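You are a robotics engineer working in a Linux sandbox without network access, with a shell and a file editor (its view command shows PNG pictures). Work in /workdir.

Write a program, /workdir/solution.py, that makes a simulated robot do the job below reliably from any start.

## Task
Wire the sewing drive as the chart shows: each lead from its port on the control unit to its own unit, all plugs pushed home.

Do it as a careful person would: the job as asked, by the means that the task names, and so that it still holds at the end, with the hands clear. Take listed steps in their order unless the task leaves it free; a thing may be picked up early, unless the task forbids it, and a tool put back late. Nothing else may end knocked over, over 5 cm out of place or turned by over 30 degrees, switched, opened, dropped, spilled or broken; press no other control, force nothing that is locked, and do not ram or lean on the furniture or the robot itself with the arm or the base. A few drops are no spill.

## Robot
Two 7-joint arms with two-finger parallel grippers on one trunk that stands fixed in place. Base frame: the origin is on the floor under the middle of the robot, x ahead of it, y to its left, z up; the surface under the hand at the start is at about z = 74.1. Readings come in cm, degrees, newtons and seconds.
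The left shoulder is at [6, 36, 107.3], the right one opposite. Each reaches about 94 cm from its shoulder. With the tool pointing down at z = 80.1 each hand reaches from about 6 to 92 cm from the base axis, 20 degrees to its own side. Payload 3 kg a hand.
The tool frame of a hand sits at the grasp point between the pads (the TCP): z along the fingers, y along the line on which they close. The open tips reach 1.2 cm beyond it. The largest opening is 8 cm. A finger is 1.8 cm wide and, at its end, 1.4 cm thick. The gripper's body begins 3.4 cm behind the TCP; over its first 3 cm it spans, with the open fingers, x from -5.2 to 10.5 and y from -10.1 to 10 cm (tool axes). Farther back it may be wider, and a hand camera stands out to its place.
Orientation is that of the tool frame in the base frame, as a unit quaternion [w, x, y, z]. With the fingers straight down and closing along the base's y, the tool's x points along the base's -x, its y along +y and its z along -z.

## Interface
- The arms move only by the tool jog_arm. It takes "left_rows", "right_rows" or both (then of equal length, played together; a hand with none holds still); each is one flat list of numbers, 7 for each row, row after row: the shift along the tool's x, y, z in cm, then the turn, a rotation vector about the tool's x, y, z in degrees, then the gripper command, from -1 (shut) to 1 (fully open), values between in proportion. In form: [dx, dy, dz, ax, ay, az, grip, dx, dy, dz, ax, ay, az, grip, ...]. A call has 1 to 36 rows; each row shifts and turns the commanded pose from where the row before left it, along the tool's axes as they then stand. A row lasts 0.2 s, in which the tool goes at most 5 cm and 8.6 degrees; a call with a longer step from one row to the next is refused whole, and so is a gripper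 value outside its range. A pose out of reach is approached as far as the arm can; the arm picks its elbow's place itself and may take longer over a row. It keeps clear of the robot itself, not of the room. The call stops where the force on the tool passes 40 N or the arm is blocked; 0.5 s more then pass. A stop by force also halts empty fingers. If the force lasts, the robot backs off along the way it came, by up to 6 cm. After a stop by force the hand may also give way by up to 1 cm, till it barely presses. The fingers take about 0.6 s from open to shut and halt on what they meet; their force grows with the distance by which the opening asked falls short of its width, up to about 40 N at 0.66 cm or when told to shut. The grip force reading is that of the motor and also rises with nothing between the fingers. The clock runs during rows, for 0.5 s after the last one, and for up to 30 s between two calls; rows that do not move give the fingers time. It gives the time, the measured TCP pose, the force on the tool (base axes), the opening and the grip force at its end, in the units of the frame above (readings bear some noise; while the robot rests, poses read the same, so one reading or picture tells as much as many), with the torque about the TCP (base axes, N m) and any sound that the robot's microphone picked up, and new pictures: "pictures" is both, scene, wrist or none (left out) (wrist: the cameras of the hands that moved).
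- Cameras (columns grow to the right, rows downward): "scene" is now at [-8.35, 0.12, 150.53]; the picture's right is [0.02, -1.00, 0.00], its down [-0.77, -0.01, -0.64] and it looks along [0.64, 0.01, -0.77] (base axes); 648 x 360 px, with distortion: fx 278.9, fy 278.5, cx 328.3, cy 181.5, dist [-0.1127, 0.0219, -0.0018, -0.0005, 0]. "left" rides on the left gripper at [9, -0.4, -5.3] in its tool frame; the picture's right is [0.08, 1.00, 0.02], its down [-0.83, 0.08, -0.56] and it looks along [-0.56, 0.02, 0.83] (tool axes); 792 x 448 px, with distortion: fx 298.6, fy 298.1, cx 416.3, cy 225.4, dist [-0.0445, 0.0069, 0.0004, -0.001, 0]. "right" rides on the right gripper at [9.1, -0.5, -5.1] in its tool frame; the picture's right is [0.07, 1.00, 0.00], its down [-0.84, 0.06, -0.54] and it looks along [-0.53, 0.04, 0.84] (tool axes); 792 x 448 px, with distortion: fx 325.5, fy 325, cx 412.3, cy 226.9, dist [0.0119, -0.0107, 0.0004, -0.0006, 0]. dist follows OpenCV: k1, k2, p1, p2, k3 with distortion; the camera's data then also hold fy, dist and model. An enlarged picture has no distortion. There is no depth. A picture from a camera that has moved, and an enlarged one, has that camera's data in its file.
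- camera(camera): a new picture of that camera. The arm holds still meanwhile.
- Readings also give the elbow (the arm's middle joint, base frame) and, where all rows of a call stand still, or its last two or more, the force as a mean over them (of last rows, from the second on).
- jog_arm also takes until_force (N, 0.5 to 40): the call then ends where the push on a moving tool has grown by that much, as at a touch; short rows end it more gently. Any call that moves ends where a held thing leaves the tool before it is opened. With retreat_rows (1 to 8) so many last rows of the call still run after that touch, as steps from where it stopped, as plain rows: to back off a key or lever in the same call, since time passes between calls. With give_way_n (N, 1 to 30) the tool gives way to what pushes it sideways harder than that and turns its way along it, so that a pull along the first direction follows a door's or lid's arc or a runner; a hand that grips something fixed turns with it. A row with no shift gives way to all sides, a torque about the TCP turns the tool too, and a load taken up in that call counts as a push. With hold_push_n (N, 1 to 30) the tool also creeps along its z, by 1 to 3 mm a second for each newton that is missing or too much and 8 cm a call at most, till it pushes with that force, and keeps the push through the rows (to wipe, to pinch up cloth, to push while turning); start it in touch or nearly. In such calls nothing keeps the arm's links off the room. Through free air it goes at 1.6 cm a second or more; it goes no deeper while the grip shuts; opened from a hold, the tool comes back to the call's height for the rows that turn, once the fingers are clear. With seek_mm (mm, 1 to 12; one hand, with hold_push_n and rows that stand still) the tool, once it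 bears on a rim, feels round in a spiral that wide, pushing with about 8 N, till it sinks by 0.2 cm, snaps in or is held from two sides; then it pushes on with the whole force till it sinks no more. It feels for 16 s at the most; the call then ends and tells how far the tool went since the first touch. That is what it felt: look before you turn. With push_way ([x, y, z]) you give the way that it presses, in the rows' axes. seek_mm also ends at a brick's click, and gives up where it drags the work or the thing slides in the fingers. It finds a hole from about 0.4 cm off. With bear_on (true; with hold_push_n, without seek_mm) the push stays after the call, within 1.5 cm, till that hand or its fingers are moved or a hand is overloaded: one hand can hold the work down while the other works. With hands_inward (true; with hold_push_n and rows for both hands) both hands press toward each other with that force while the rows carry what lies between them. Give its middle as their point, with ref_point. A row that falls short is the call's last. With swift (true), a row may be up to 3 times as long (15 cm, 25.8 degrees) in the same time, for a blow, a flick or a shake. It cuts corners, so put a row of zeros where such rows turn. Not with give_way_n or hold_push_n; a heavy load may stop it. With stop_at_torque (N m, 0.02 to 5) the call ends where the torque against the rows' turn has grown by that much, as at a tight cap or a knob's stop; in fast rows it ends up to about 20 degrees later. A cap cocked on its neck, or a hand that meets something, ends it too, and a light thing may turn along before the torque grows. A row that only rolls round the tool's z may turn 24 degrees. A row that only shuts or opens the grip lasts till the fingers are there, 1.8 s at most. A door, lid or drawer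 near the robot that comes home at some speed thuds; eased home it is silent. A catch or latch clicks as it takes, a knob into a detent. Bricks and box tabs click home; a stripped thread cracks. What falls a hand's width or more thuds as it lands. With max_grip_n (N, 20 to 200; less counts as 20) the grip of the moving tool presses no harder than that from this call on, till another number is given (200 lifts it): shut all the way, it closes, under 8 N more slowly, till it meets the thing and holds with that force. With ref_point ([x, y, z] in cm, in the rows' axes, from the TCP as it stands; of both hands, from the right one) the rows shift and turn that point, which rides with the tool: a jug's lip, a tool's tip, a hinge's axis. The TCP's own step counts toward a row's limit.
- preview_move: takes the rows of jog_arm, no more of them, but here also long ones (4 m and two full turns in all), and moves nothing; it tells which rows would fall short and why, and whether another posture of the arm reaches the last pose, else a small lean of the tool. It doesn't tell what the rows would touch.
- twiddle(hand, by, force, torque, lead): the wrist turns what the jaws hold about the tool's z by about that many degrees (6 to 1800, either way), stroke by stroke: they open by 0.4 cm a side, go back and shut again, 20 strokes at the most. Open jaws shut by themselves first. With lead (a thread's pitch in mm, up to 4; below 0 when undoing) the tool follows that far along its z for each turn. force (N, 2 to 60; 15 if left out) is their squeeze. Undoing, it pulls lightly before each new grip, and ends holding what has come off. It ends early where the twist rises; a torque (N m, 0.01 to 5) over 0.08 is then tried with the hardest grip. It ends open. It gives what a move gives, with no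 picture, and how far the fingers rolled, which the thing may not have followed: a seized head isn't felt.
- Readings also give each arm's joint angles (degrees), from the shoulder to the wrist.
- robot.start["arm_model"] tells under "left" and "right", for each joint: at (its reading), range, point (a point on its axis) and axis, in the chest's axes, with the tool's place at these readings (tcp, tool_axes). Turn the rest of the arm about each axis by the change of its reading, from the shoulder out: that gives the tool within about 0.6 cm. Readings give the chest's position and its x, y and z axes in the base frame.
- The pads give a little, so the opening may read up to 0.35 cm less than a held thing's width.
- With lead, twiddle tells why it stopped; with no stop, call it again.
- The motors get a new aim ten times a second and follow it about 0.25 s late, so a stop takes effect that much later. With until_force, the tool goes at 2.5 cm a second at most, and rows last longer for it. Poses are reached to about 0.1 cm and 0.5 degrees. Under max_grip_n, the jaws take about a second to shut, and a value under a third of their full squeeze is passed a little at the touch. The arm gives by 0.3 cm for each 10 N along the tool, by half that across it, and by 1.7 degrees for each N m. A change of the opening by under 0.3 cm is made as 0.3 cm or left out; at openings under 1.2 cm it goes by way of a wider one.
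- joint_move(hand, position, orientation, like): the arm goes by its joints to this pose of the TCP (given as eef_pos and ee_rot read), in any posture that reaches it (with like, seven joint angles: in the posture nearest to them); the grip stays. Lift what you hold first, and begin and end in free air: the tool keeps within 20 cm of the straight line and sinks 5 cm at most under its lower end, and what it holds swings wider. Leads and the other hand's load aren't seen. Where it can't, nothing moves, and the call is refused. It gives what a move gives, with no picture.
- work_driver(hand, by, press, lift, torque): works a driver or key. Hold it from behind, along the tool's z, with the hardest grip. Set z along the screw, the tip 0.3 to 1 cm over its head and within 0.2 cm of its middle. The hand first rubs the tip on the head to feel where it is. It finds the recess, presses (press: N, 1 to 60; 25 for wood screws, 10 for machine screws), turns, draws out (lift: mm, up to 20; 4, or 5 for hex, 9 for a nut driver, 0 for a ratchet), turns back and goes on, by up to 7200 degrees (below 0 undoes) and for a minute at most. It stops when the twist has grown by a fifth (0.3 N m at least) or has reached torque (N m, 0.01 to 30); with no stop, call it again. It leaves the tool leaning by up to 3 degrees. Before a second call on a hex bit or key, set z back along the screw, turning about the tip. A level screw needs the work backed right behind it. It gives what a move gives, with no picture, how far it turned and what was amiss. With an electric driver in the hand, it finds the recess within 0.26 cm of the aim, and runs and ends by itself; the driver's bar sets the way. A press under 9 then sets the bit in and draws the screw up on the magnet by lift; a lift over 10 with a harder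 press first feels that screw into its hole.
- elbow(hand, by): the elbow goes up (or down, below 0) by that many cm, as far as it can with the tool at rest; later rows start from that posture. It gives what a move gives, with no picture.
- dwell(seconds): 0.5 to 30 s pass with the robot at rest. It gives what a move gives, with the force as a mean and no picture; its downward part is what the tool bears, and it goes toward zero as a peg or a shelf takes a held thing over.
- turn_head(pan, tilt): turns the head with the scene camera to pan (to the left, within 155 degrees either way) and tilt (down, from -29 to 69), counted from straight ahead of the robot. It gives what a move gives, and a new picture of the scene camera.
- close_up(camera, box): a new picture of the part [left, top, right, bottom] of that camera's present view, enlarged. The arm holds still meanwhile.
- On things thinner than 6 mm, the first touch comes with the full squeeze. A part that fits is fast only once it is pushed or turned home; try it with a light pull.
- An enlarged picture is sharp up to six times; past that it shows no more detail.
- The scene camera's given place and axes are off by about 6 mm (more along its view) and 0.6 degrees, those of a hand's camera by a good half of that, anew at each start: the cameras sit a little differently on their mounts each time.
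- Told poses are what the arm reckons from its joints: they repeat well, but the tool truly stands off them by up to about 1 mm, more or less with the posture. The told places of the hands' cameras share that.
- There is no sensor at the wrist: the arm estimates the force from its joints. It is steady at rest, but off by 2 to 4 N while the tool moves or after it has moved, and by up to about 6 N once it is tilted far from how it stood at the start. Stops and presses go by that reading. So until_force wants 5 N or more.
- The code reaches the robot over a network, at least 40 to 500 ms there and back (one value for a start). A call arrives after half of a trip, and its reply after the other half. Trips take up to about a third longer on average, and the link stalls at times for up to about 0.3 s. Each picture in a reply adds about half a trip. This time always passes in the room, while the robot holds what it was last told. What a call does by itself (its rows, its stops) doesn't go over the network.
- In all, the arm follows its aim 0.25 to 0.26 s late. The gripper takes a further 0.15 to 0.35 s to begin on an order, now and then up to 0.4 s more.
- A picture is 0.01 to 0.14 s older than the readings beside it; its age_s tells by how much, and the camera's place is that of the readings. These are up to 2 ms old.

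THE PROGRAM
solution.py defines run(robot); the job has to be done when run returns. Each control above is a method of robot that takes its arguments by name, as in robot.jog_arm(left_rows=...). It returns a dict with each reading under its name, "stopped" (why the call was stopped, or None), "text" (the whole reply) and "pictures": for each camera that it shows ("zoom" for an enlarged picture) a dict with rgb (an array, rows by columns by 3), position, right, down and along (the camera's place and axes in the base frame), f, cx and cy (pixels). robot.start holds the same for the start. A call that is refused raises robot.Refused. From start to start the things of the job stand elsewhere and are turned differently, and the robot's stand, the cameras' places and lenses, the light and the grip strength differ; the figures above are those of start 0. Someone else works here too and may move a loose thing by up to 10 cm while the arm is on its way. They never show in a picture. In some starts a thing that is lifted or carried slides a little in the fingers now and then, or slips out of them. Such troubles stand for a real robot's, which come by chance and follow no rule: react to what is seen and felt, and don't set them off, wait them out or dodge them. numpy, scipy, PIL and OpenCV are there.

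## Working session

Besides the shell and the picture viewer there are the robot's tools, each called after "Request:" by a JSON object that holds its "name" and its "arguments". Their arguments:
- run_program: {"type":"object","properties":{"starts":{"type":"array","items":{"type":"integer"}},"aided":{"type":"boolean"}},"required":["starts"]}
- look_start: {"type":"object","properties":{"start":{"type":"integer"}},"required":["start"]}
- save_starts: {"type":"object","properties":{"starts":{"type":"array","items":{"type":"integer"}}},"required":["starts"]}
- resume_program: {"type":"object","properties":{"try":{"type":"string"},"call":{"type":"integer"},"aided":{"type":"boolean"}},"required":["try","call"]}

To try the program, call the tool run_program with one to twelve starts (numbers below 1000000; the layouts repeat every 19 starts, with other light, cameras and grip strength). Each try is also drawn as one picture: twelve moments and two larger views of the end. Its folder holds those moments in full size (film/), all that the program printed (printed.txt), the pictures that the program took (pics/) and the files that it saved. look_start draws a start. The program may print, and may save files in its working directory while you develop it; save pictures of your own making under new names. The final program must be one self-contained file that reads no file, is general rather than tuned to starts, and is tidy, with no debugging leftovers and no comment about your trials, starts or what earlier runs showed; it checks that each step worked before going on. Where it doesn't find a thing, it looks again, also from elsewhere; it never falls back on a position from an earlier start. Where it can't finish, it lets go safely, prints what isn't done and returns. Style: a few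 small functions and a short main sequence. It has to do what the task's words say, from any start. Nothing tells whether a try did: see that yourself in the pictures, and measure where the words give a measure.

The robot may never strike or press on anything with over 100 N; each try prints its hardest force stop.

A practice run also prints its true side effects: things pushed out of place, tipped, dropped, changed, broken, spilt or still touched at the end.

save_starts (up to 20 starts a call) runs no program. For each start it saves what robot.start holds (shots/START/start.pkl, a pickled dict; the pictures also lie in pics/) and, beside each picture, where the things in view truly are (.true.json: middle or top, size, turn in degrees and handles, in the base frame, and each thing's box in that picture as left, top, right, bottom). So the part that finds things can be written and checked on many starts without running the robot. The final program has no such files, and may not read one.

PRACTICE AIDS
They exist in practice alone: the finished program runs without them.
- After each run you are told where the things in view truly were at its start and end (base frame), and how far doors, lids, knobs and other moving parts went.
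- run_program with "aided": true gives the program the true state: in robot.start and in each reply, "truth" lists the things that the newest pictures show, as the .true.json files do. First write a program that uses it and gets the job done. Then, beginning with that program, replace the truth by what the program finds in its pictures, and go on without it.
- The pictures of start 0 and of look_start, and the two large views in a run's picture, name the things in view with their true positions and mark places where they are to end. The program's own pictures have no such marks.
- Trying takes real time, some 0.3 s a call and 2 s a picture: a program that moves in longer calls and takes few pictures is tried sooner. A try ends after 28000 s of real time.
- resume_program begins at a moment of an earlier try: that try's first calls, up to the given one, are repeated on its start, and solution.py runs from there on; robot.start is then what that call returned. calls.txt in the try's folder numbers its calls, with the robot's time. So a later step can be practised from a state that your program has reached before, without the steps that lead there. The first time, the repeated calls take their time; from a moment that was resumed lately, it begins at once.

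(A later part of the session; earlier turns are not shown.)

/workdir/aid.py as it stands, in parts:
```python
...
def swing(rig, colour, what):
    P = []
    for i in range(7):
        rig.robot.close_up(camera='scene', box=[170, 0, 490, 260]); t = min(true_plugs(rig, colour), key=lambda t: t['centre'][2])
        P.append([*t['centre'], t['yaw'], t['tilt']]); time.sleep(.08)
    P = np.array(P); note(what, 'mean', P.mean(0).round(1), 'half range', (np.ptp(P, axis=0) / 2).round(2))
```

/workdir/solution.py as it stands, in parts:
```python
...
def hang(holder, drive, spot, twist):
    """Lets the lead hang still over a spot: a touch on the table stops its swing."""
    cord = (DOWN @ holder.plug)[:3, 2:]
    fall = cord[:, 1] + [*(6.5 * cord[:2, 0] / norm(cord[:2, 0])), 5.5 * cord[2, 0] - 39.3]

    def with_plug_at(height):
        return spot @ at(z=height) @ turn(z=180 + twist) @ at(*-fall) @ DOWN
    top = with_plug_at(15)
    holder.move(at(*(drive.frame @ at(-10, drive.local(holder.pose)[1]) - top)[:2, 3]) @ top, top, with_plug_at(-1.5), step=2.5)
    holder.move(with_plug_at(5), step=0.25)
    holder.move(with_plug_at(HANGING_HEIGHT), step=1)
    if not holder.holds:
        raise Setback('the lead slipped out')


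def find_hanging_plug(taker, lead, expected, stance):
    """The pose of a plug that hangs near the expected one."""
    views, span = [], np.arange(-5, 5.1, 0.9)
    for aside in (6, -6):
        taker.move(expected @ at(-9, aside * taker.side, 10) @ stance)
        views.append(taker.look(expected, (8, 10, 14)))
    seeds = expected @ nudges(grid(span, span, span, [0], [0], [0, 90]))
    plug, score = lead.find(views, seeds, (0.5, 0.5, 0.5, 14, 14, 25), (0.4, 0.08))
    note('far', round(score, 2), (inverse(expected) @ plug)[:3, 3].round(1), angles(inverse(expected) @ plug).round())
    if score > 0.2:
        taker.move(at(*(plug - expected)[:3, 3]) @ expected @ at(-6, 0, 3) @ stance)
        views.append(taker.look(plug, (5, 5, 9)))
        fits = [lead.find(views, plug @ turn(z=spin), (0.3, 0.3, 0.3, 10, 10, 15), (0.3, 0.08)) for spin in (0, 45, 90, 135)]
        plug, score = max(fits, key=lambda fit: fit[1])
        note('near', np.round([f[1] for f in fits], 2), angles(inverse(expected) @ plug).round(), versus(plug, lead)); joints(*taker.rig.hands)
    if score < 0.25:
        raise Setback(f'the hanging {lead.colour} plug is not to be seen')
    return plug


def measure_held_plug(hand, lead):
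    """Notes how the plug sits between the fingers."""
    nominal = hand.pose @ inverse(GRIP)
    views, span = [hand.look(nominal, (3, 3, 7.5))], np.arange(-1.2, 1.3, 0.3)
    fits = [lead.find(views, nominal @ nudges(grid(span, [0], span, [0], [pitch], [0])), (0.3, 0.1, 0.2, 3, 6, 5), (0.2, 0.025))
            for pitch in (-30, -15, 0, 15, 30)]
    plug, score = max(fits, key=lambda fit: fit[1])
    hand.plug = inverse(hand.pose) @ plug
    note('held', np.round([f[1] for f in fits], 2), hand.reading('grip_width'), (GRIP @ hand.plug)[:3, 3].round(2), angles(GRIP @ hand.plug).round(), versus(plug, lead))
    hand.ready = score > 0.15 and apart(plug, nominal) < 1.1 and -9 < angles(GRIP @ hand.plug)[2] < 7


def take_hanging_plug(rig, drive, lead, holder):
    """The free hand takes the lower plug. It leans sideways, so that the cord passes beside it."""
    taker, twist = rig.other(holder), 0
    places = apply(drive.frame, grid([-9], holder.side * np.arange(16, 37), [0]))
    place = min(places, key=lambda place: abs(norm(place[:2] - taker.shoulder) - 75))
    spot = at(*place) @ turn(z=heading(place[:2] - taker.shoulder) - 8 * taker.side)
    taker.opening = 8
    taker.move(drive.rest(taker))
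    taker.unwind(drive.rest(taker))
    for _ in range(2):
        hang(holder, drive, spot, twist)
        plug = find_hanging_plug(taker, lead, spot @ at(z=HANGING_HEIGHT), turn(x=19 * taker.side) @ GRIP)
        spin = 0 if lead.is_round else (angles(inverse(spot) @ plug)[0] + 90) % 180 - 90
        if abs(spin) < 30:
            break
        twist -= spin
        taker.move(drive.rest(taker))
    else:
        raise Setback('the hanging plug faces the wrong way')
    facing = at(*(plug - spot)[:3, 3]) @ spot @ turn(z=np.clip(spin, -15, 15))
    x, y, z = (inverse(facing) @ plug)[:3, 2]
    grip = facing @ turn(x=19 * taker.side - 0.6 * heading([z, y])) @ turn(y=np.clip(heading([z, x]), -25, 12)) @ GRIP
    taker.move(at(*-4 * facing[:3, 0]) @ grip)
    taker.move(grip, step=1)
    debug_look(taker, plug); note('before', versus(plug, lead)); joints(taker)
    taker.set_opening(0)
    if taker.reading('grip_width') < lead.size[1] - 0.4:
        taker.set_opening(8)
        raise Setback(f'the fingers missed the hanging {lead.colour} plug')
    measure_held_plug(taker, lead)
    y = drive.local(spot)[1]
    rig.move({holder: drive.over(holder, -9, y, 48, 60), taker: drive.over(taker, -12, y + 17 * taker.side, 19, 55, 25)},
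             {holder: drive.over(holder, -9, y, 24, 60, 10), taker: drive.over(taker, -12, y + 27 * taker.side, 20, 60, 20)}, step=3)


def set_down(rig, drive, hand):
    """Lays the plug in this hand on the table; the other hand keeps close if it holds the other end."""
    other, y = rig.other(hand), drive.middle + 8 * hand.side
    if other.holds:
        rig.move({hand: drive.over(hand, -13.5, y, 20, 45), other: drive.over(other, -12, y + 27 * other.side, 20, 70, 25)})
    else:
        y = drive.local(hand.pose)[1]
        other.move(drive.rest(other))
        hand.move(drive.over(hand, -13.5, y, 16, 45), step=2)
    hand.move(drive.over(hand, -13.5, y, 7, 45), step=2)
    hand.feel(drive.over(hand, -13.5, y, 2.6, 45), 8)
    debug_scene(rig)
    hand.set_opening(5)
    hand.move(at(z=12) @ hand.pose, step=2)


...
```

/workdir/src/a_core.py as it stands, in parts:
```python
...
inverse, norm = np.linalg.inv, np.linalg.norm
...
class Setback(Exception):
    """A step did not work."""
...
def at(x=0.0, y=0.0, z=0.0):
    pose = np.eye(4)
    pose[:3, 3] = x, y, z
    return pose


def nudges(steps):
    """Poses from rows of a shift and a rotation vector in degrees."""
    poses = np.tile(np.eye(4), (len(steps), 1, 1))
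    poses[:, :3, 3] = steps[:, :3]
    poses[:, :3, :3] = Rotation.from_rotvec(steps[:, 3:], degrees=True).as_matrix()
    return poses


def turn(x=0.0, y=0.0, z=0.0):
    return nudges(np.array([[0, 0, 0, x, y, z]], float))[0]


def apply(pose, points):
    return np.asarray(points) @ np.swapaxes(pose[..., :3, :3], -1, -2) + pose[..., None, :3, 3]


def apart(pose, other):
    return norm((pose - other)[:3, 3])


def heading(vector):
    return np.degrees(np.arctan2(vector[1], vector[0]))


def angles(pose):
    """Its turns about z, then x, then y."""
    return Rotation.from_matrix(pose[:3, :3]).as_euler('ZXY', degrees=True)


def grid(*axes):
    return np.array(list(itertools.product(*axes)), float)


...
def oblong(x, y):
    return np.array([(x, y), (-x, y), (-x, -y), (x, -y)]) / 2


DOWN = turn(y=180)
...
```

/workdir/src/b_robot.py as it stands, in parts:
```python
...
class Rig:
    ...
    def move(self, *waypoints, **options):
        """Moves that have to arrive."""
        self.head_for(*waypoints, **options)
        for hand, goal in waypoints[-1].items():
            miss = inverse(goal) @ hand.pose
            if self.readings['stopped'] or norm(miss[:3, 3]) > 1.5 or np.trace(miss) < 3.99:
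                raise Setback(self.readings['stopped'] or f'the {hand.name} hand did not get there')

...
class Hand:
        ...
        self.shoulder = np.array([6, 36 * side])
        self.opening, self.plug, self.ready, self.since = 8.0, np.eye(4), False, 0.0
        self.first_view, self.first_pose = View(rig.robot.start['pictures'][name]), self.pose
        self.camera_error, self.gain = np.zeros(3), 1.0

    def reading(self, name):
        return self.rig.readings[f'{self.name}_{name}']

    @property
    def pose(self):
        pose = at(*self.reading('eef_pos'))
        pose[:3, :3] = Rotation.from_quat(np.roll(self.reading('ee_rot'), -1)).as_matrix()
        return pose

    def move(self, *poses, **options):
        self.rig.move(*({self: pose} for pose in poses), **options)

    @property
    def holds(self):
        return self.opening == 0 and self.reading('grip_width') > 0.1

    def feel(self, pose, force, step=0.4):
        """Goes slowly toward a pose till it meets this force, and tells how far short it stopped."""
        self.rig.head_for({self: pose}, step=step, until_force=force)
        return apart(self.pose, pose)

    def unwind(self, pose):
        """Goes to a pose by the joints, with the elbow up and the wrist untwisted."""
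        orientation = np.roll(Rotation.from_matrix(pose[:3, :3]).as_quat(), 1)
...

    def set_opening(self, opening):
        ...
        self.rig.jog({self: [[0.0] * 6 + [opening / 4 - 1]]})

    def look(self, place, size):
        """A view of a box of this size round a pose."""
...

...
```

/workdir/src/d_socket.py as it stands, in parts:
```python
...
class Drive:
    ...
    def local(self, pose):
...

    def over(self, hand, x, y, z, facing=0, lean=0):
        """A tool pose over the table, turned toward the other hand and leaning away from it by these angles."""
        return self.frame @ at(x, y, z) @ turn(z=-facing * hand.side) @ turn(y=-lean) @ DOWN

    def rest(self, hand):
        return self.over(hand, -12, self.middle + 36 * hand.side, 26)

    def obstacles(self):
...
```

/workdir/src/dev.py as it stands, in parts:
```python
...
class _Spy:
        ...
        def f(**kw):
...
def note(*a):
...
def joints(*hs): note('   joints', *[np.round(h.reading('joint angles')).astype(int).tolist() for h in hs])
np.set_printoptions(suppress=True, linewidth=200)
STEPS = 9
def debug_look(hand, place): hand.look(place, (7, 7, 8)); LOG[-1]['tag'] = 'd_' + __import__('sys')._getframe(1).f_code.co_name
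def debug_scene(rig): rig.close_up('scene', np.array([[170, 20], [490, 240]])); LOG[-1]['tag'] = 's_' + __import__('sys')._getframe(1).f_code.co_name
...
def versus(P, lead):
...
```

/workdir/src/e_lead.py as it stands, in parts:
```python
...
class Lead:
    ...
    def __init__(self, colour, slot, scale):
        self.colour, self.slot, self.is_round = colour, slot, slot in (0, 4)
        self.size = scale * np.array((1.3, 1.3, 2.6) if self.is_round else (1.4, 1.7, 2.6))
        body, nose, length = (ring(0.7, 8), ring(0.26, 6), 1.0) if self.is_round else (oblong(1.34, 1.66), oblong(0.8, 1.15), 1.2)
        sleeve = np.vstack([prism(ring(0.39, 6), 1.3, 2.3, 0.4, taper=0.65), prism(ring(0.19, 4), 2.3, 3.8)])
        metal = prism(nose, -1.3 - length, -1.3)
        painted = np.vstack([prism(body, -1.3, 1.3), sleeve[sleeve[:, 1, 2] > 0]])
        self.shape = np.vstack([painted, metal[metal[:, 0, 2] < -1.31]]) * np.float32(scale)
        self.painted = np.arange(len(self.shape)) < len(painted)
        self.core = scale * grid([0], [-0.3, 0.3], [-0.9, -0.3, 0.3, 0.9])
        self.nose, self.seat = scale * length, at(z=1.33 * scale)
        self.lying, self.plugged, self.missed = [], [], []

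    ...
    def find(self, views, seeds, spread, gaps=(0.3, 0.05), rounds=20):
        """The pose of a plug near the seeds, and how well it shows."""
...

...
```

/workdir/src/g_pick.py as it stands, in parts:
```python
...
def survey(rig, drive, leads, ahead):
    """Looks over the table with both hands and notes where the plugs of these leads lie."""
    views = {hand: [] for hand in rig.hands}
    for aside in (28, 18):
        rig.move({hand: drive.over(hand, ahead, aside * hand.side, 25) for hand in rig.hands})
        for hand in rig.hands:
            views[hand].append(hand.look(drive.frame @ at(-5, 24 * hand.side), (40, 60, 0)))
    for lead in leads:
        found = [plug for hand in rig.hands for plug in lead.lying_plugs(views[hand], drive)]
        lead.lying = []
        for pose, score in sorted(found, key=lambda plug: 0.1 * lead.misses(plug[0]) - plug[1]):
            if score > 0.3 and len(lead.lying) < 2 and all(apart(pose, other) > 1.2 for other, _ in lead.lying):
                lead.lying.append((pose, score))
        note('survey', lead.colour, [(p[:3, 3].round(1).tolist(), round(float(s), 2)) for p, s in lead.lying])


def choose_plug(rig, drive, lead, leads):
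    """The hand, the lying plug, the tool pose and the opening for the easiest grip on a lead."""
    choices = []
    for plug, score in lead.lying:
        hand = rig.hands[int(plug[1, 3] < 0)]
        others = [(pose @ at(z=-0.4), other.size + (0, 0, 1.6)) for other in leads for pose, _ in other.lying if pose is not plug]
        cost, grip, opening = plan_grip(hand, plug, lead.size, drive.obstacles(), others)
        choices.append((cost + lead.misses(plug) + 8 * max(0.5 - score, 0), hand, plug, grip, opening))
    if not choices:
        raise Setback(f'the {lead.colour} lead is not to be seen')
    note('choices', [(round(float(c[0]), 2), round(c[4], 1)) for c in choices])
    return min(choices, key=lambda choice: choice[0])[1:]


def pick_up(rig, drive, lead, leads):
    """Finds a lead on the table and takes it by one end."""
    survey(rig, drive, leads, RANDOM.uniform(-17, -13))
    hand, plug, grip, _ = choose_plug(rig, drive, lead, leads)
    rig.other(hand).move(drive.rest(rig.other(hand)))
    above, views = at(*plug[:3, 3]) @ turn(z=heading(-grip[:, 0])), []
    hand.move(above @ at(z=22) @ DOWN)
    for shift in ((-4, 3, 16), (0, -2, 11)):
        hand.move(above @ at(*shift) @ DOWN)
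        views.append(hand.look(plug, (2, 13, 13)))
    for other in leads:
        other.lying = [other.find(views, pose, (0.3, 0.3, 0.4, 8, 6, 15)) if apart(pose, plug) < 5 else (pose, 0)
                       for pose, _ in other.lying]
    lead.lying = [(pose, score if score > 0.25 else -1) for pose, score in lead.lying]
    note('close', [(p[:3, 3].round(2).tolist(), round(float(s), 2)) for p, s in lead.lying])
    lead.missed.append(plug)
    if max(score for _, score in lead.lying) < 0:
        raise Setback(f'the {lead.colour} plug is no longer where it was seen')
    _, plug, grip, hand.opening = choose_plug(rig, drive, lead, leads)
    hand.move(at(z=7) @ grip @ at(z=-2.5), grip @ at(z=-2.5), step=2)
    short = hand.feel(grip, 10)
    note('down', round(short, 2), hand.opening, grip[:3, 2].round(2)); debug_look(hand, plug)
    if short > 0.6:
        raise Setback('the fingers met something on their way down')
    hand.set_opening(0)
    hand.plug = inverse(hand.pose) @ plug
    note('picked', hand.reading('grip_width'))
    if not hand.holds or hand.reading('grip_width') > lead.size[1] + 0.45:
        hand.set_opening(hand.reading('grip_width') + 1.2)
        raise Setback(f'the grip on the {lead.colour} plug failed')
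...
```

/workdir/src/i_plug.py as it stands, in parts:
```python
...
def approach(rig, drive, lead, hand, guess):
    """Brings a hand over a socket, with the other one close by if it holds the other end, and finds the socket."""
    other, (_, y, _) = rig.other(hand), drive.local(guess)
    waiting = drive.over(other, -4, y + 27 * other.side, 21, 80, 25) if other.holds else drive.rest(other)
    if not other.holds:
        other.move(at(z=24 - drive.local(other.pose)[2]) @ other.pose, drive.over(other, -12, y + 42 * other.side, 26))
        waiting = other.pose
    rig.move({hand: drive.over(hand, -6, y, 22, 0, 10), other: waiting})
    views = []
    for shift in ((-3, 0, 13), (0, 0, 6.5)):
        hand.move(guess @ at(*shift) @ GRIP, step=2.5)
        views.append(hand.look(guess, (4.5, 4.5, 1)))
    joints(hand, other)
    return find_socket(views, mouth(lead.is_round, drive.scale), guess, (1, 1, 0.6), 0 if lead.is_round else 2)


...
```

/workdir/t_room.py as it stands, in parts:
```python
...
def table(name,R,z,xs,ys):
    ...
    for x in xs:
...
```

View /workdir/v/a.png

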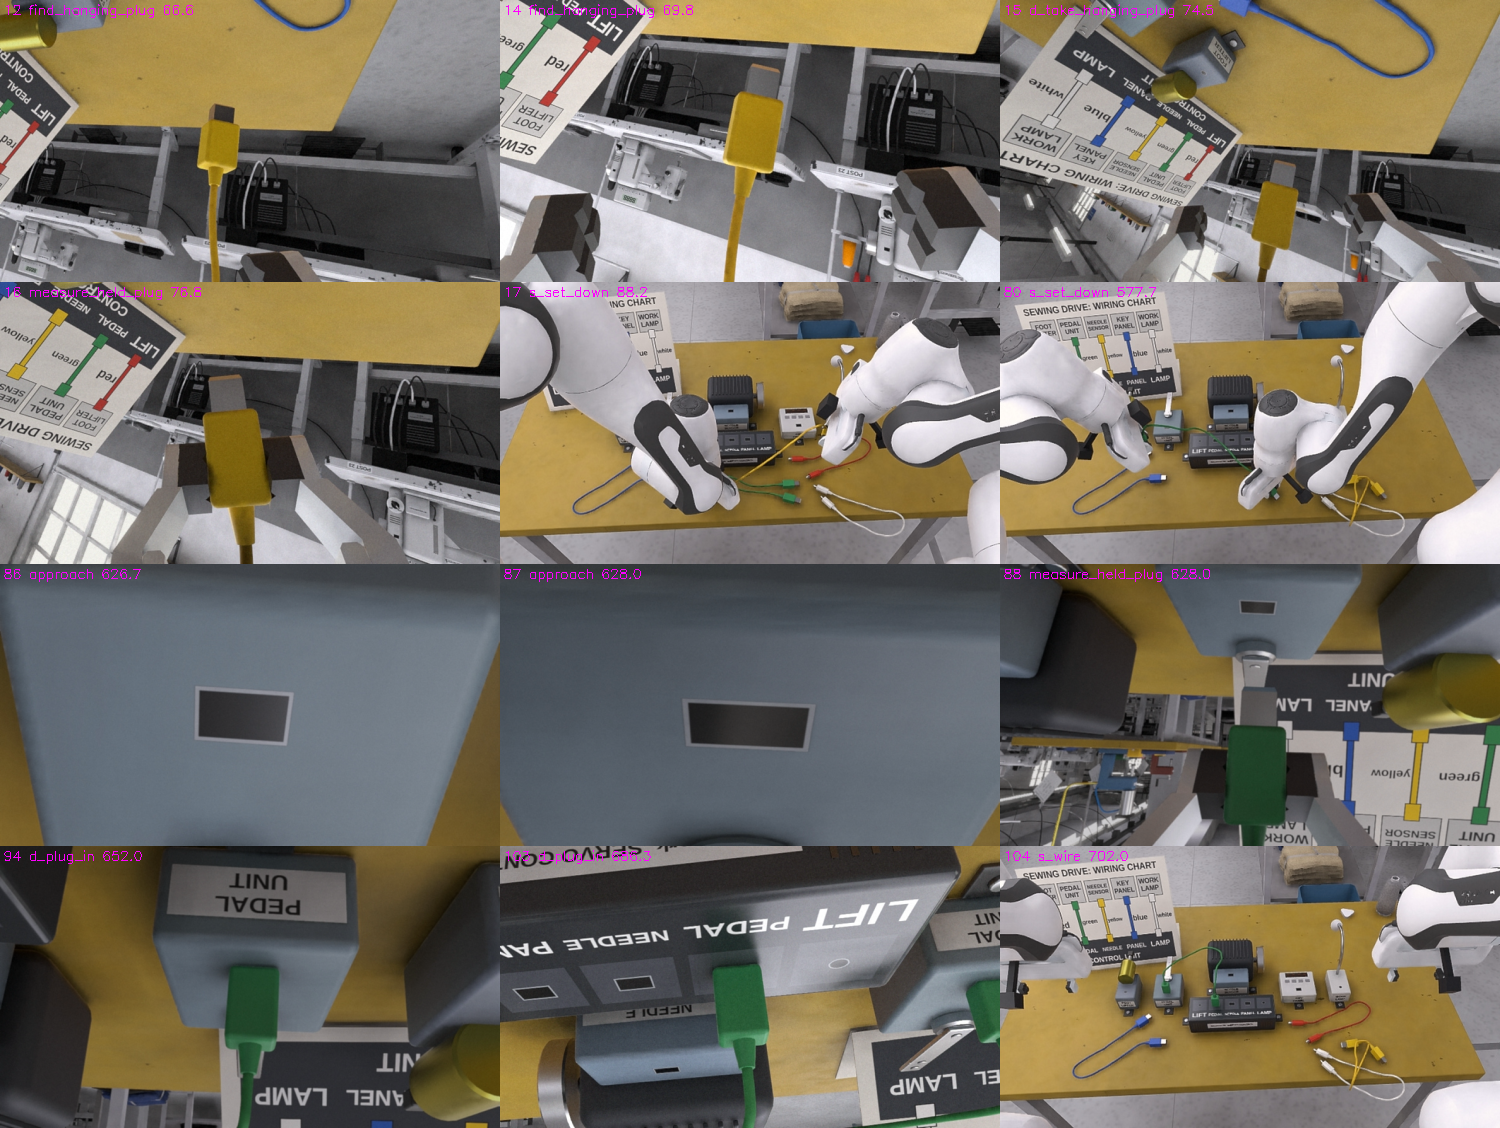

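```bash
cd /workdir && python - <<'EOF'
import re
def sub(f, a, b):
    s = open(f).read(); assert s.count(a) == 1, (f, a, s.count(a)); open(f, 'w').write(s.replace(a, b))
sub('src/d_socket.py', '''    def over(self, hand, x, y, z, facing=0, lean=0):
        """A tool pose over the table, turned toward the other hand and leaning away from it by these angles."""
        return self.frame @ at(x, y, z) @ turn(z=-facing * hand.side) @ turn(y=-lean) @ DOWN

    def rest(self, hand):
        return self.over(hand, -12, self.middle + 36 * hand.side, 26)
''', '''    def over(self, x, y, z, yaw=0, lean=0):
        """A tool pose over the table."""
        return self.frame @ at(x, y, z) @ turn(z=yaw) @ turn(y=-lean) @ DOWN

    def facing(self, hand, x, y, z, lean=0):
        """A pose in which a hand's cord points toward the other hand, and the tool leans away from it."""
        if hand.cord_ahead:
            return self.over(x, y, z, -70 * hand.side, lean)
        return self.over(x, y, z, 55 * hand.side - heading(self.frame[:, 0]), -lean)

    def rest(self, hand):
        return self.over(-12, self.middle + 36 * hand.side, 26)
''')
sub('src/b_robot.py', '''    def feel(self''', '''    @property
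    def cord_ahead(self):
        """Whether the held plug's cord leaves the fingers on the side away from the camera."""
        return self.plug[0, 2] < 0

    def feel(self''')
sub('src/e_lead.py', "(oblong(1.34, 1.66), oblong(0.8, 1.15), 1.2)", "(oblong(1.12, 1.72), oblong(0.85, 1.15), 1.24)")
sub('src/g_pick.py', "drive.over(hand, ahead,", "drive.over(ahead,")
sub('src/g_pick.py', '''    lead.missed.append(plug)
    if max(score for _, score in lead.lying) < 0:
        raise Setback(f'the {lead.colour} plug is no longer where it was seen')
    _, plug, grip, hand.opening = choose_plug(rig, drive, lead, leads)
''', '''    if max(score for _, score in lead.lying) < 0:
        lead.missed.append(plug)
        raise Setback(f'the {lead.colour} plug is no longer where it was seen')
    _, plug, grip, hand.opening = choose_plug([hand], drive, lead, leads)
    lead.missed.append(plug)
''')
sub('src/g_pick.py', "hand, plug, grip, _ = choose_plug(rig, drive, lead, leads)", "hand, plug, grip, _ = choose_plug(rig.hands, drive, lead, leads)")
sub('src/g_pick.py', "def choose_plug(rig, drive", "def choose_plug(hands, drive")
sub('src/g_pick.py', "hand = rig.hands[int(plug[1, 3] < 0)]", "hand = min(hands, key=lambda hand: norm(plug[:2, 3] - hand.shoulder))")
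sub('src/i_plug.py', '''    waiting = drive.over(other, -4, y + 27 * other.side, 21, 80, 25) if other.holds else drive.rest(other)
    if not other.holds:
        other.move(at(z=24 - drive.local(other.pose)[2]) @ other.pose, drive.over(other, -12, y + 42 * other.side, 26))
        waiting = other.pose
    rig.move({hand: drive.over(hand, -6, y, 22, 0, 10), other: waiting})
    views = []
    for shift in ((-3, 0, 13), (0, 0, 6.5)):''', '''    waiting = drive.facing(other, -7, y + 25 * other.side, 17, 20)
    if not other.holds:
        other.move(at(z=24 - drive.local(other.pose)[2]) @ other.pose, drive.over(-12, y + 42 * other.side, 26))
        waiting = other.pose
    rig.move({hand: drive.over(-8, y, 18, lean=10), other: waiting})
    measure_held_plug(hand, lead)
    views = []
    for shift in ((-3, 0, 12), (0, 0, 6.5)):''')
sub('src/i_plug.py', "    joints(hand, other)\n", "    joints(hand, other); debug_scene(rig)\n")
EOF
cat > src/h_hang.py <<'EOF'


# Getting a plug upright: one hand lets the lead hang, and the other takes the lower plug as it will plug it in.

GRIP = at(-0.2, 0, 0.6) @ turn(y=-35) @ DOWN
HANGING_HEIGHT = 9


def hang(holder, drive, spot, twist):
    """Lets the lead hang still over a spot: two touches on the table stop its swing."""
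    cord = (DOWN @ holder.plug)[:3, 2:]
    fall = cord[:, 1] + [*(6.5 * cord[:2, 0] / norm(cord[:2, 0])), 5.5 * cord[2, 0] - 39.3]
    yaw = twist - 180 * holder.side * holder.cord_ahead
    yaw -= 180 * holder.side * round((holder.side * yaw + 100) / 280)

    def with_plug_at(height):
        return spot @ at(z=height) @ turn(z=yaw) @ at(*-fall) @ DOWN
    top = with_plug_at(15)
    holder.move(at(*(drive.frame @ at(-10, drive.local(holder.pose)[1]) - top)[:2, 3]) @ top, top, with_plug_at(-1), step=2.5)
    holder.move(with_plug_at(4.5), with_plug_at(0.5), with_plug_at(HANGING_HEIGHT), step=0.35)
    if not holder.holds:
        raise Setback('the lead slipped out')


def find_hanging_plug(taker, lead, expected, stance):
    """The pose of a plug that hangs near the expected one."""
    views, span = [], np.arange(-5, 5.1, 0.9)
    for aside in (6, -6):
        taker.move(expected @ at(-7, aside * taker.side, 14) @ stance)
        views.append(taker.look(expected, (8, 10, 12)))
    seeds = expected @ nudges(grid(span, span, span, [0], [0], [0, 90]))
    plug, score = lead.find(views, seeds, (0.5, 0.5, 0.5, 14, 14, 25), (0.4, 0.08))
    note('far', round(score, 2), (inverse(expected) @ plug)[:3, 3].round(1), angles(inverse(expected) @ plug).round(), versus(plug, lead))
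    if score > 0.2:
        taker.move(at(*(plug - expected)[:3, 3]) @ expected @ at(-5, 0, 6) @ stance)
        views.append(taker.look(plug, (5, 5, 9)))
        fits = [lead.find(views, plug @ turn(z=spin), (0.3, 0.3, 0.3, 10, 10, 15), (0.3, 0.08)) for spin in (0, 45, 90, 135)]
        plug, score = max(fits, key=lambda fit: fit[1])
        note('near', np.round([f[1] for f in fits], 2), angles(inverse(expected) @ plug).round(), versus(plug, lead)); joints(*taker.rig.hands)
    if score < 0.25:
        raise Setback(f'the hanging {lead.colour} plug is not to be seen')
    return plug


def measure_held_plug(hand, lead):
    """Notes how the plug sits between the fingers."""
    nominal = hand.pose @ inverse(GRIP)
    views, span = [hand.look(nominal, (3, 3, 7.5))], np.arange(-1.2, 1.3, 0.3)
    fits = [lead.find(views, nominal @ nudges(grid(span, [0], span, [0], [pitch], [0])), (0.3, 0.1, 0.2, 3, 3, 5), (0.2, 0.025))
            for pitch in (-12, 0, 12)]
    plug, score = max(fits, key=lambda fit: fit[1])
    hand.plug = inverse(hand.pose) @ plug
    note('held', np.round([f[1] for f in fits], 2), hand.reading('grip_width'), (GRIP @ hand.plug)[:3, 3].round(2), angles(GRIP @ hand.plug).round(), versus(plug, lead))
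    hand.ready = score > 0.15 and apart(plug, nominal) < 1.1 and abs(angles(GRIP @ hand.plug)[2]) < 20


def take_hanging_plug(rig, drive, lead, holder):
    """The free hand takes the lower plug. It leans sideways, so that the cord passes beside it."""
    taker, twist = rig.other(holder), 0
    places = apply(drive.frame, grid([-10], holder.side * np.arange(16, 37), [0]))
    place = min(places, key=lambda place: abs(norm(place[:2] - taker.shoulder) - 75))
    spot = at(*place) @ turn(z=heading(place[:2] - taker.shoulder) - 8 * taker.side)
    taker.opening = 8
    taker.move(drive.rest(taker))
    taker.unwind(drive.rest(taker))
    for _ in range(2):
        hang(holder, drive, spot, twist)
        plug = find_hanging_plug(taker, lead, spot @ at(z=HANGING_HEIGHT), turn(x=19 * taker.side) @ GRIP)
        spin = 0 if lead.is_round else (angles(inverse(spot) @ plug)[0] + 90) % 180 - 90
        if abs(spin) < 30:
            break
        twist -= spin
        taker.move(at(z=12) @ taker.pose, drive.rest(taker))
    else:
        raise Setback('the hanging plug faces the wrong way')
    facing = at(*(plug - spot)[:3, 3]) @ spot @ turn(z=np.clip(spin, -15, 15))
    x, y, z = (inverse(facing) @ plug)[:3, 2]
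    grip = facing @ turn(x=19 * taker.side - 0.6 * heading([z, y])) @ turn(y=np.clip(heading([z, x]), -25, 12)) @ GRIP
    taker.move(at(*-4 * facing[:3, 0]) @ grip, step=2)
    taker.move(grip, step=1)
    debug_look(taker, plug); note('before', versus(plug, lead)); joints(taker)
    taker.set_opening(0)
    if taker.reading('grip_width') < lead.size[1] - 0.4:
        taker.set_opening(8)
        raise Setback(f'the fingers missed the hanging {lead.colour} plug')
    taker.plug, y = inverse(GRIP), drive.local(spot)[1]
    rig.move({holder: drive.facing(holder, -11, y + 2 * holder.side, 42), taker: drive.facing(taker, -13, y + 15 * taker.side, 15, 25)},
             {holder: drive.facing(holder, -13, drive.middle + 13 * holder.side, 20, 10),
              taker: drive.facing(taker, -13, drive.middle + 13 * taker.side, 13, 15)}, step=3)
    debug_scene(rig); joints(*rig.hands)
    measure_held_plug(taker, lead)


def set_down(rig, drive, hand):
    """Lays the plug in this hand on the table; the other hand keeps close if it holds the other end."""
    other, y = rig.other(hand), drive.middle + 13 * hand.side
    if other.holds:
        rig.move({hand: drive.facing(hand, -14, y, 16), other: drive.facing(other, -13, y + 26 * other.side, 14, 20)})
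    else:
        y = drive.local(hand.pose)[1]
        other.move(drive.rest(other))
        hand.move(drive.facing(hand, -14, y, 16), step=2)
    hand.move(drive.facing(hand, -14, y, 7), step=2)
    hand.feel(drive.facing(hand, -14, y, 2.6), 8)
    debug_scene(rig); joints(*rig.hands)
    hand.set_opening(5)
    hand.move(at(z=12) @ hand.pose, step=2)
EOF
sed -i 's/^STEPS = 9/STEPS = 8/' src/dev.py; ./mk.sh && python -c "import solution" && grep -n "drive.over(" src/*.py | cut -c1-150
```

```text
src/g_pick.py:43:        rig.move({hand: drive.over(ahead, aside * hand.side, 25) for hand in rig.hands})
src/i_plug.py:10:        other.move(at(z=24 - drive.local(other.pose)[2]) @ other.pose, drive.over(-12, y + 42 * other.side, 26))
src/i_plug.py:12:    rig.move({hand: drive.over(-8, y, 18, lean=10), other: waiting})
```

Request:
{"name": "run_program", "arguments": {"starts": [17,0,3,4,9,13], "aided": true}}

```text
start 17: the program crashed; ended at 1032 s after 614 calls; force stops 0; side effects: drive red lead a is still touched; picture: runs/022_start17/film.png
truly, at the start (base frame, cm): red lead middle [49.7, -29.1, 74.8]; red plug middle [43.3, -19.9, 75.3], turned 22.0 degrees; red plug middle [48.5, -16.2, 75.3], turned -4.0 degrees; green lead middle [41.3, -1.0, 74.8]; green plug middle [36.5, -12.6, 75.3], turned -23.0 degrees; green plug middle [40.7, -12.8, 75.3], turned 0.0 degrees; yellow lead middle [35.2, 31.5, 74.8]; yellow plug middle [33.9, 16.7, 75.3], turned 7.0 degrees; yellow plug middle [42.4, 23.7, 75.3], turned 4.0 degrees; blue lead middle [42.1, 33.2, 75.1]; blue plug middle [44.2, 21.1, 75.3], turned -10.0 degrees; blue plug middle [51.8, 25.2, 75.3], turned 41.0 degrees; white lead middle [30.8, -31.5, 74.1]; white plug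 middle [34.6, -21.8, 75.2], turned -53.0 degrees; white plug middle [38.5, -21.1, 75.2], turned -33.0 degrees; wiring chart middle [82.0, 36.0, 86.8], turned -84.0 degrees
truly, at the end (base frame, cm): red lead middle [42.4, -29.5, 108.4]; red plug middle [43.6, -35.6, 125.8], turned -159.0 degrees; red plug middle [41.4, -29.5, 86.9], turned 27.0 degrees; green lead middle [46.3, 19.4, 76.5]; green plug middle [43.5, 29.5, 75.5], turned -52.0 degrees; green plug middle [39.6, 26.8, 75.5], turned -175.0 degrees; yellow lead middle [42.5, 4.9, 75.8]; yellow plug middle [44.5, -2.2, 75.6], turned -90.0 degrees; yellow plug middle [37.2, 3.7, 75.3], turned 32.0 degrees; blue lead middle [47.8, -12.9, 77.6]; blue plug middle [39.9, -6.2, 76.3], turned -108.0 degrees; blue plug middle [37.8, -16.3, 75.8], turned -112.0 degrees; white lead middle [30.8, -31.5, 74.1]; white plug middle [34.6, -21.8, 75.2], turned -53.0 degrees; white plug middle [38.5, -21.1, 75.2], turned -33.0 degrees; wiring chart middle [82.0, 36.0, 86.8], turned -84.0 degrees
yellow lead: the yellow plug does not go in
green lead: the fingers met something on their way down
green lead: the hanging plug faces the wrong way
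green lead: the hanging plug faces the wrong way
green lead: the hanging plug faces the wrong way
green lead: the hanging green plug is not to be seen
blue lead: the blue plug does not go in
red lead: the right hand did not get there
red lead: the right hand did not get there
red lead: the right hand did not get there
red lead: the right hand did not get there
red lead: the right hand did not get there
red lead: the right hand did not get there
red lead: the right hand did not get there
Traceback (most recent call last):
  File "solution.py", line 909, in run
    try: _run(robot)
         ~~~~^^^^^^^
  File "solution.py", line 837, in run
    wire(rig, drive, lead, [lead for lead in leads if not lead.plugged])
    ~~~~^^^^^^^^^^^^^^^^^^^^^^^^^^^^^^^^^^^^^^^^^^^^^^^^^^^^^^^^^^^^^^^^
  File "solution.py", line 816, in wire
    clear_hands(rig, drive)
    ~~~~~~~~~~~^^^^^^^^^^^^
  File "solution.py", line 798, in clear_hands
    set_down(rig, drive, hand)
    ~~~~~~~~^^^^^^^^^^^^^^^^^^
  File "solution.py", line 683, in set_down
    hand.move(drive.facing(hand, -14, y, 16), step=2)
    ~~~~~~~~~^^^^^^^^^^^^^^^^^^^^^^^^^^^^^^^^^^^^^^^^
  File "solution.py", line 228, in move
    self.rig.move(*({self: pose} for pose in poses), **options)
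    ~~~~~~~~~~~~~^^^^^^^^^^^^^^^^^^^^^^^^^^^^^^^^^^^^^^^^^^^^^^
  File "solution.py", line 183, in move
    raise Setback(self.readings['stopped'] or f'the {hand.name} hand did not get there')
<run_path>.Setback: the right hand did not get there

start 0: the program crashed; ended at 644 s after 434 calls; force stops 0; side effects: drive yellow lead is still touched; picture: runs/022_start0/film.png
truly, at the start (base frame, cm): red lead middle [61.5, -37.4, 74.4]; red plug middle [59.1, -26.1, 74.8], turned 21.0 degrees; red plug middle [67.7, -26.3, 74.8], turned -31.0 degrees; green lead middle [52.0, 8.7, 74.4]; green plug middle [52.1, -1.3, 74.8], turned 2.0 degrees; green plug middle [55.4, -2.3, 74.8], turned 7.0 degrees; yellow lead middle [51.7, 30.4, 74.5]; yellow plug middle [48.1, 19.1, 74.8], turned 2.0 degrees; yellow plug middle [52.3, 18.1, 74.8], turned -8.0 degrees; blue lead middle [58.7, 27.2, 74.6]; blue plug middle [59.5, 17.5, 74.8], turned -14.0 degrees; blue plug middle [60.2, 14.5, 74.8], turned -14.0 degrees; white lead middle [45.7, -33.0, 74.4]; white plug middle [45.7, -22.3, 74.8], turned -24.0 degrees; white plug middle [48.8, -20.7, 74.8], turned -6.0 degrees; wiring chart middle [92.4, 19.0, 87.2], turned -78.0 degrees
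truly, at the end (base frame, cm): red lead middle [61.5, -37.4, 74.4]; red plug middle [59.1, -26.1, 74.8], turned 21.0 degrees; red plug middle [67.7, -26.3, 74.8], turned -31.0 degrees; green lead middle [52.5, 8.8, 74.4]; green plug middle [52.1, -1.5, 74.8], turned 1.0 degrees; green plug middle [57.8, -2.1, 74.8], turned 16.0 degrees; yellow lead middle [54.4, 17.1, 107.2]; yellow plug middle [54.8, 18.2, 88.5], turned -176.0 degrees; yellow plug middle [53.6, 10.2, 114.4], turned -11.0 degrees; blue lead middle [48.7, 11.9, 74.9]; blue plug middle [58.9, 13.4, 74.8], turned 80.0 degrees; blue plug middle [60.8, 15.1, 74.8], turned 89.0 degrees; white lead middle [45.7, -33.0, 74.4]; white plug middle [45.7, -22.3, 74.8], turned -24.0 degrees; white plug middle [48.8, -20.7, 74.8], turned -6.0 degrees
yellow lead: the yellow plug does not go in
green lead: the green lead is not to be seen
green lead: the fingers met something on their way down
green lead: the fingers met something on their way down
green lead: the fingers met something on their way down
green lead: the green lead is not to be seen
green lead: the fingers met something on their way down
green lead: the fingers met something on their way down
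green lead: the green plug is no longer where it was seen
blue lead: the left hand did not get there
blue lead: the left hand did not get there
blue lead: the left hand did not get there
blue lead: the left hand did not get there
blue lead: the left hand did not get there
blue lead: the left hand did not get there
blue lead: the left hand did not get there
Traceback (most recent call last):
  File "solution.py", line 909, in run
    try: _run(robot)
         ~~~~^^^^^^^
  File "solution.py", line 837, in run
    wire(rig, drive, lead, [lead for lead in leads if not lead.plugged])
    ~~~~^^^^^^^^^^^^^^^^^^^^^^^^^^^^^^^^^^^^^^^^^^^^^^^^^^^^^^^^^^^^^^^^
  File "solution.py", line 816, in wire
    clear_hands(rig, drive)
    ~~~~~~~~~~~^^^^^^^^^^^^
  File "solution.py", line 798, in clear_hands
    set_down(rig, drive, hand)
    ~~~~~~~~^^^^^^^^^^^^^^^^^^
  File "solution.py", line 683, in set_down
    hand.move(drive.facing(hand, -14, y, 16), step=2)
    ~~~~~~~~~^^^^^^^^^^^^^^^^^^^^^^^^^^^^^^^^^^^^^^^^
  File "solution.py", line 228, in move
    self.rig.move(*({self: pose} for pose in poses), **options)
    ~~~~~~~~~~~~~^^^^^^^^^^^^^^^^^^^^^^^^^^^^^^^^^^^^^^^^^^^^^^
  File "solution.py", line 183, in move
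    raise Setback(self.readings['stopped'] or f'the {hand.name} hand did not get there')
<run_path>.Setback: the left hand did not get there

start 3: the program ran to its end; ended at 1870 s after 861 calls; force stops 0; side effects: none; picture: runs/022_start3/film.png
truly, at the start (base frame, cm): red lead middle [50.6, -38.4, 74.1]; red plug middle [54.3, -26.9, 74.5], turned -30.0 degrees; red plug middle [58.5, -29.3, 74.5], turned -29.0 degrees; green lead middle [49.0, 1.3, 74.1]; green plug middle [47.6, -8.8, 74.5], turned 22.0 degrees; green plug middle [54.5, -11.7, 74.5], turned 19.0 degrees; yellow lead middle [50.7, 18.0, 74.1]; yellow plug middle [47.4, 6.1, 74.5], turned 1.0 degrees; yellow plug middle [52.4, 6.2, 74.5], turned -4.0 degrees; blue lead middle [59.2, 17.7, 74.1]; blue plug middle [57.1, 3.8, 74.5], turned -1.0 degrees; blue plug middle [67.3, 9.4, 74.5], turned 3.0 degrees; white lead middle [41.3, -45.0, 74.1]; white plug middle [43.0, -33.0, 74.5], turned -46.0 degrees; white plug middle [50.8, -36.7, 74.5], turned -27.0 degrees; wiring chart middle [97.5, 14.9, 87.0], turned -98.0 degrees
truly, at the end (base frame, cm): red lead middle [70.8, 3.7, 82.6]; red plug middle [70.7, 15.3, 79.6], turned 92.0 degrees; red plug middle [62.6, -4.9, 80.2], turned 11.0 degrees; green lead middle [41.8, 18.8, 70.9]; green plug middle [51.7, 20.9, 74.8], turned 120.0 degrees; green plug middle [49.0, 25.8, 74.8], turned 129.0 degrees; yellow lead middle [46.6, -15.7, 74.5]; yellow plug middle [43.7, -29.2, 74.9], turned -124.0 degrees; yellow plug middle [50.1, -0.2, 75.0], turned 20.0 degrees; blue lead middle [48.3, 5.5, 76.0]; blue plug middle [51.8, 15.0, 74.7], turned -21.0 degrees; blue plug middle [46.7, 13.9, 74.9], turned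 61.0 degrees; white lead middle [52.4, -0.2, 75.6]; white plug middle [44.0, -12.7, 74.5], turned 12.0 degrees; white plug middle [50.5, 13.1, 74.7], turned 59.0 degrees
yellow lead: the yellow plug does not go in
yellow lead: the yellow plug does not go in
green lead: the hanging green plug is not to be seen
green lead: the hanging green plug is not to be seen
green lead: the hanging green plug is not to be seen
green lead: the hanging green plug is not to be seen
green lead: the hanging green plug is not to be seen
blue lead: the blue plug does not go in
blue lead: the blue plug does not go in
white lead: the white plug has slid in the fingers
white lead: the white plug has slid in the fingers
Not done: the yellow lead is not plugged in at both ends.
Not done: the green lead is not plugged in at both ends.
Not done: the blue lead is not plugged in at both ends.
Not done: the white lead is not plugged in at both ends.

start 4: the program crashed; ended at 1336 s after 831 calls; force stops 0; side effects: drive yellow lead a on the floor; drive yellow lead b on the floor; drive white lead b is still touched; picture: runs/022_start4/film.png
truly, at the start (base frame, cm): red lead middle [51.7, -33.3, 73.4]; red plug middle [53.2, -21.3, 73.8], turned -19.0 degrees; red plug middle [57.8, -22.9, 73.8], turned -19.0 degrees; green lead middle [49.2, -0.1, 73.4]; green plug middle [40.2, -7.1, 73.8], turned -42.0 degrees; green plug middle [41.9, -10.8, 73.8], turned -41.0 degrees; yellow lead middle [47.9, 28.5, 73.5]; yellow plug middle [52.5, 17.8, 73.8], turned 37.0 degrees; yellow plug middle [46.2, 16.8, 73.8], turned -10.0 degrees; blue lead middle [59.3, 26.7, 73.4]; blue plug middle [56.2, 13.3, 73.8], turned -13.0 degrees; blue plug middle [63.2, 16.5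, 73.8], turned -3.0 degrees; white lead middle [50.0, -40.7, 73.5]; white plug middle [41.8, -32.6, 73.8], turned 40.0 degrees; white plug middle [46.1, -28.8, 73.8], turned 43.0 degrees
truly, at the end (base frame, cm): red lead middle [69.3, 12.0, 82.0]; red plug middle [69.6, 23.4, 79.2], turned 94.0 degrees; red plug middle [61.0, 3.8, 79.7], turned 17.0 degrees; green lead middle [40.9, 20.6, 71.9]; green plug middle [51.8, 21.8, 74.1], turned 109.0 degrees; green plug middle [48.3, 28.7, 74.5], turned 150.0 degrees; yellow lead middle [28.1, -5.2, 1.3]; yellow plug middle [37.7, 4.8, 0.1], turned 133.0 degrees; blue lead middle [53.8, 14.4, 75.2]; blue plug middle [45.3, 13.0, 74.1], turned 43.0 degrees; blue plug middle [47.6, 5.9, 74.2], turned -85.0 degrees; white lead middle [44.4, -23.2, 109.4]; white plug middle [45.6, -22.7, 88.2], turned 10.0 degrees; white plug middle [47.2, -29.1, 126.6], turned -158.0 degrees
yellow lead: the yellow plug does not go in
green lead: the hanging plug faces the wrong way
green lead: the hanging plug faces the wrong way
green lead: the hanging green plug is not to be seen
green lead: the hanging plug faces the wrong way
green lead: the hanging plug faces the wrong way
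blue lead: the blue plug does not go in
blue lead: the blue plug does not go in
white lead: the right hand did not get there
white lead: the right hand did not get there
white lead: the right hand did not get there
white lead: the right hand did not get there
white lead: the right hand did not get there
white lead: the right hand did not get there
white lead: the right hand did not get there
Traceback (most recent call last):
  File "solution.py", line 909, in run
    try: _run(robot)
         ~~~~^^^^^^^
  File "solution.py", line 837, in run
    wire(rig, drive, lead, [lead for lead in leads if not lead.plugged])
    ~~~~^^^^^^^^^^^^^^^^^^^^^^^^^^^^^^^^^^^^^^^^^^^^^^^^^^^^^^^^^^^^^^^^
  File "solution.py", line 816, in wire
    clear_hands(rig, drive)
    ~~~~~~~~~~~^^^^^^^^^^^^
  File "solution.py", line 798, in clear_hands
    set_down(rig, drive, hand)
    ~~~~~~~~^^^^^^^^^^^^^^^^^^
  File "solution.py", line 683, in set_down
    hand.move(drive.facing(hand, -14, y, 16), step=2)
    ~~~~~~~~~^^^^^^^^^^^^^^^^^^^^^^^^^^^^^^^^^^^^^^^^
  File "solution.py", line 228, in move
    self.rig.move(*({self: pose} for pose in poses), **options)
    ~~~~~~~~~~~~~^^^^^^^^^^^^^^^^^^^^^^^^^^^^^^^^^^^^^^^^^^^^^^
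  File "solution.py", line 183, in move
    raise Setback(self.readings['stopped'] or f'the {hand.name} hand did not get there')
<run_path>.Setback: the right hand did not get there

start 9: the program crashed; ended at 4 s after 5 calls; force stops 0; side effects: none; picture: runs/022_start9/film.png
truly, at the start (base frame, cm): red lead middle [57.9, -44.2, 74.4]; red plug middle [64.6, -32.4, 74.7], turned -46.0 degrees; red plug middle [68.2, -40.3, 74.7], turned -59.0 degrees; green lead middle [58.1, -9.9, 74.4]; green plug middle [53.2, -20.5, 74.7], turned -21.0 degrees; green plug middle [57.7, -22.2, 74.7], turned -21.0 degrees; yellow lead middle [60.6, 17.0, 74.5]; yellow plug middle [54.8, 4.9, 74.7], turned -18.0 degrees; yellow plug middle [59.2, 7.3, 74.8], turned -39.0 degrees; blue lead middle [65.3, 10.5, 74.4]; blue plug middle [62.0, -1.1, 74.7], turned -5.0 degrees; blue plug middle [66.8, -1.5, 74.7], turned -5.0 degrees; white lead middle [47.9, -49.5, 74.5]; white plug middle [53.3, -39.9, 74.7], turned -10.0 degrees; white plug middle [50.8, -38.1, 74.7], turned -20.0 degrees
truly, at the end (base frame, cm): red lead middle [57.9, -44.2, 74.4]; red plug middle [64.6, -32.4, 74.7], turned -46.0 degrees; red plug middle [68.2, -40.3, 74.7], turned -59.0 degrees; green lead middle [58.1, -9.9, 74.4]; green plug middle [53.2, -20.5, 74.7], turned -21.0 degrees; green plug middle [57.7, -22.2, 74.7], turned -21.0 degrees; yellow lead middle [60.6, 17.0, 74.5]; yellow plug middle [54.8, 4.9, 74.7], turned -18.0 degrees; yellow plug middle [59.2, 7.3, 74.8], turned -39.0 degrees; blue lead middle [65.3, 10.5, 74.4]; blue plug middle [62.0, -1.1, 74.7], turned -5.0 degrees; blue plug middle [66.8, -1.5, 74.7], turned -5.0 degrees; white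 lead middle [47.9, -49.5, 74.5]; white plug middle [53.3, -39.9, 74.7], turned -10.0 degrees; white plug middle [50.8, -38.1, 74.7], turned -20.0 degrees
Traceback (most recent call last):
  File "solution.py", line 909, in run
    try: _run(robot)
         ~~~~^^^^^^^
  File "solution.py", line 835, in run
    drive, leads = look_round(rig)
                   ~~~~~~~~~~^^^^^
  File "solution.py", line 827, in look_round
    colours = read_chart(View(rig.close_up('scene', scene.pixels(apply(rough, [(30, 62, 26), (30, -10, 0)])))), rough)
  File "solution.py", line 474, in read_chart
    raise Setback('the chart cannot be read')
<run_path>.Setback: the chart cannot be read

start 13: the program crashed; ended at 1233 s after 787 calls; force stops 0; side effects: drive green lead a on the floor; drive green lead b on the floor; drive yellow lead a on the floor; drive yellow lead b on the floor; drive white lead b is still touched; picture: runs/022_start13/film.png
truly, at the start (base frame, cm): red lead middle [48.2, -31.2, 74.8]; red plug middle [52.2, -25.0, 75.2], turned -55.0 degrees; red plug middle [52.4, -17.7, 75.2], turned -15.0 degrees; green lead middle [40.9, -2.0, 74.8]; green plug middle [38.8, -13.7, 75.2], turned -1.0 degrees; green plug middle [43.1, -14.2, 75.2], turned 2.0 degrees; yellow lead middle [48.9, 34.8, 74.9]; yellow plug middle [40.6, 24.8, 75.2], turned -10.0 degrees; yellow plug middle [54.6, 22.0, 75.2], turned 4.0 degrees; blue lead middle [48.9, 26.8, 74.8]; blue plug middle [43.8, 15.8, 75.2], turned -14.0 degrees; blue plug middle [48.4, 14.7, 75.2], turned -14.0 degrees; white lead middle [46.4, -32.7, 74.9]; white plug middle [38.1, -25.9, 75.1], turned 19.0 degrees; white plug middle [45.4, -18.7, 75.2], turned 7.0 degrees
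truly, at the end (base frame, cm): red lead middle [45.5, 22.3, 75.0]; red plug middle [49.7, 29.7, 75.2], turned 31.0 degrees; red plug middle [54.7, 14.9, 75.2], turned -152.0 degrees; green lead middle [27.7, 24.6, 1.6]; green plug middle [21.6, 38.4, 1.3], turned 31.0 degrees; green plug middle [43.2, 26.0, 1.3], turned -62.0 degrees; yellow lead middle [29.9, 18.5, 1.1]; yellow plug middle [40.1, 27.8, 1.4], turned 25.0 degrees; yellow plug middle [28.1, 7.4, 1.7], turned -137.0 degrees; blue lead middle [58.9, -6.8, 80.5]; blue plug middle [45.1, 3.6, 76.5], turned -119.0 degrees; blue plug middle [63.0, -19.8, 78.6], turned -93.0 degrees; white lead middle [43.2, -21.9, 108.6]; white plug middle [44.4, -20.8, 87.3], turned 15.0 degrees; white plug middle [46.1, -27.4, 126.0], turned -155.0 degrees; wiring chart middle [87.5, 25.9, 87.8], turned -89.0 degrees
yellow lead: the yellow plug does not go in
green lead: stopped in row 7 (right hand): the held thing left the tool; the commanded pose is now the measured one
green lead: stopped in row 14 (right hand): the held thing left the tool; the commanded pose is now the measured one
green lead: the hanging green plug is not to be seen
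green lead: the hanging green plug is not to be seen
green lead: the hanging green plug is not to be seen
blue lead: the blue plug does not go in
red lead: the red plug does not go in
white lead: the right hand did not get there
white lead: the right hand did not get there
white lead: the right hand did not get there
white lead: the right hand did not get there
white lead: the right hand did not get there
white lead: the right hand did not get there
white lead: the right hand did not get there
Traceback (most recent call last):
  File "solution.py", line 909, in run
    try: _run(robot)
         ~~~~^^^^^^^
  File "solution.py", line 837, in run
    wire(rig, drive, lead, [lead for lead in leads if not lead.plugged])
    ~~~~^^^^^^^^^^^^^^^^^^^^^^^^^^^^^^^^^^^^^^^^^^^^^^^^^^^^^^^^^^^^^^^^
  File "solution.py", line 816, in wire
    clear_hands(rig, drive)
    ~~~~~~~~~~~^^^^^^^^^^^^
  File "solution.py", line 798, in clear_hands
    set_down(rig, drive, hand)
    ~~~~~~~~^^^^^^^^^^^^^^^^^^
  File "solution.py", line 683, in set_down
    hand.move(drive.facing(hand, -14, y, 16), step=2)
    ~~~~~~~~~^^^^^^^^^^^^^^^^^^^^^^^^^^^^^^^^^^^^^^^^
  File "solution.py", line 228, in move
    self.rig.move(*({self: pose} for pose in poses), **options)
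    ~~~~~~~~~~~~~^^^^^^^^^^^^^^^^^^^^^^^^^^^^^^^^^^^^^^^^^^^^^^
  File "solution.py", line 183, in move
    raise Setback(self.readings['stopped'] or f'the {hand.name} hand did not get there')
<run_path>.Setback: the right hand did not get there
```

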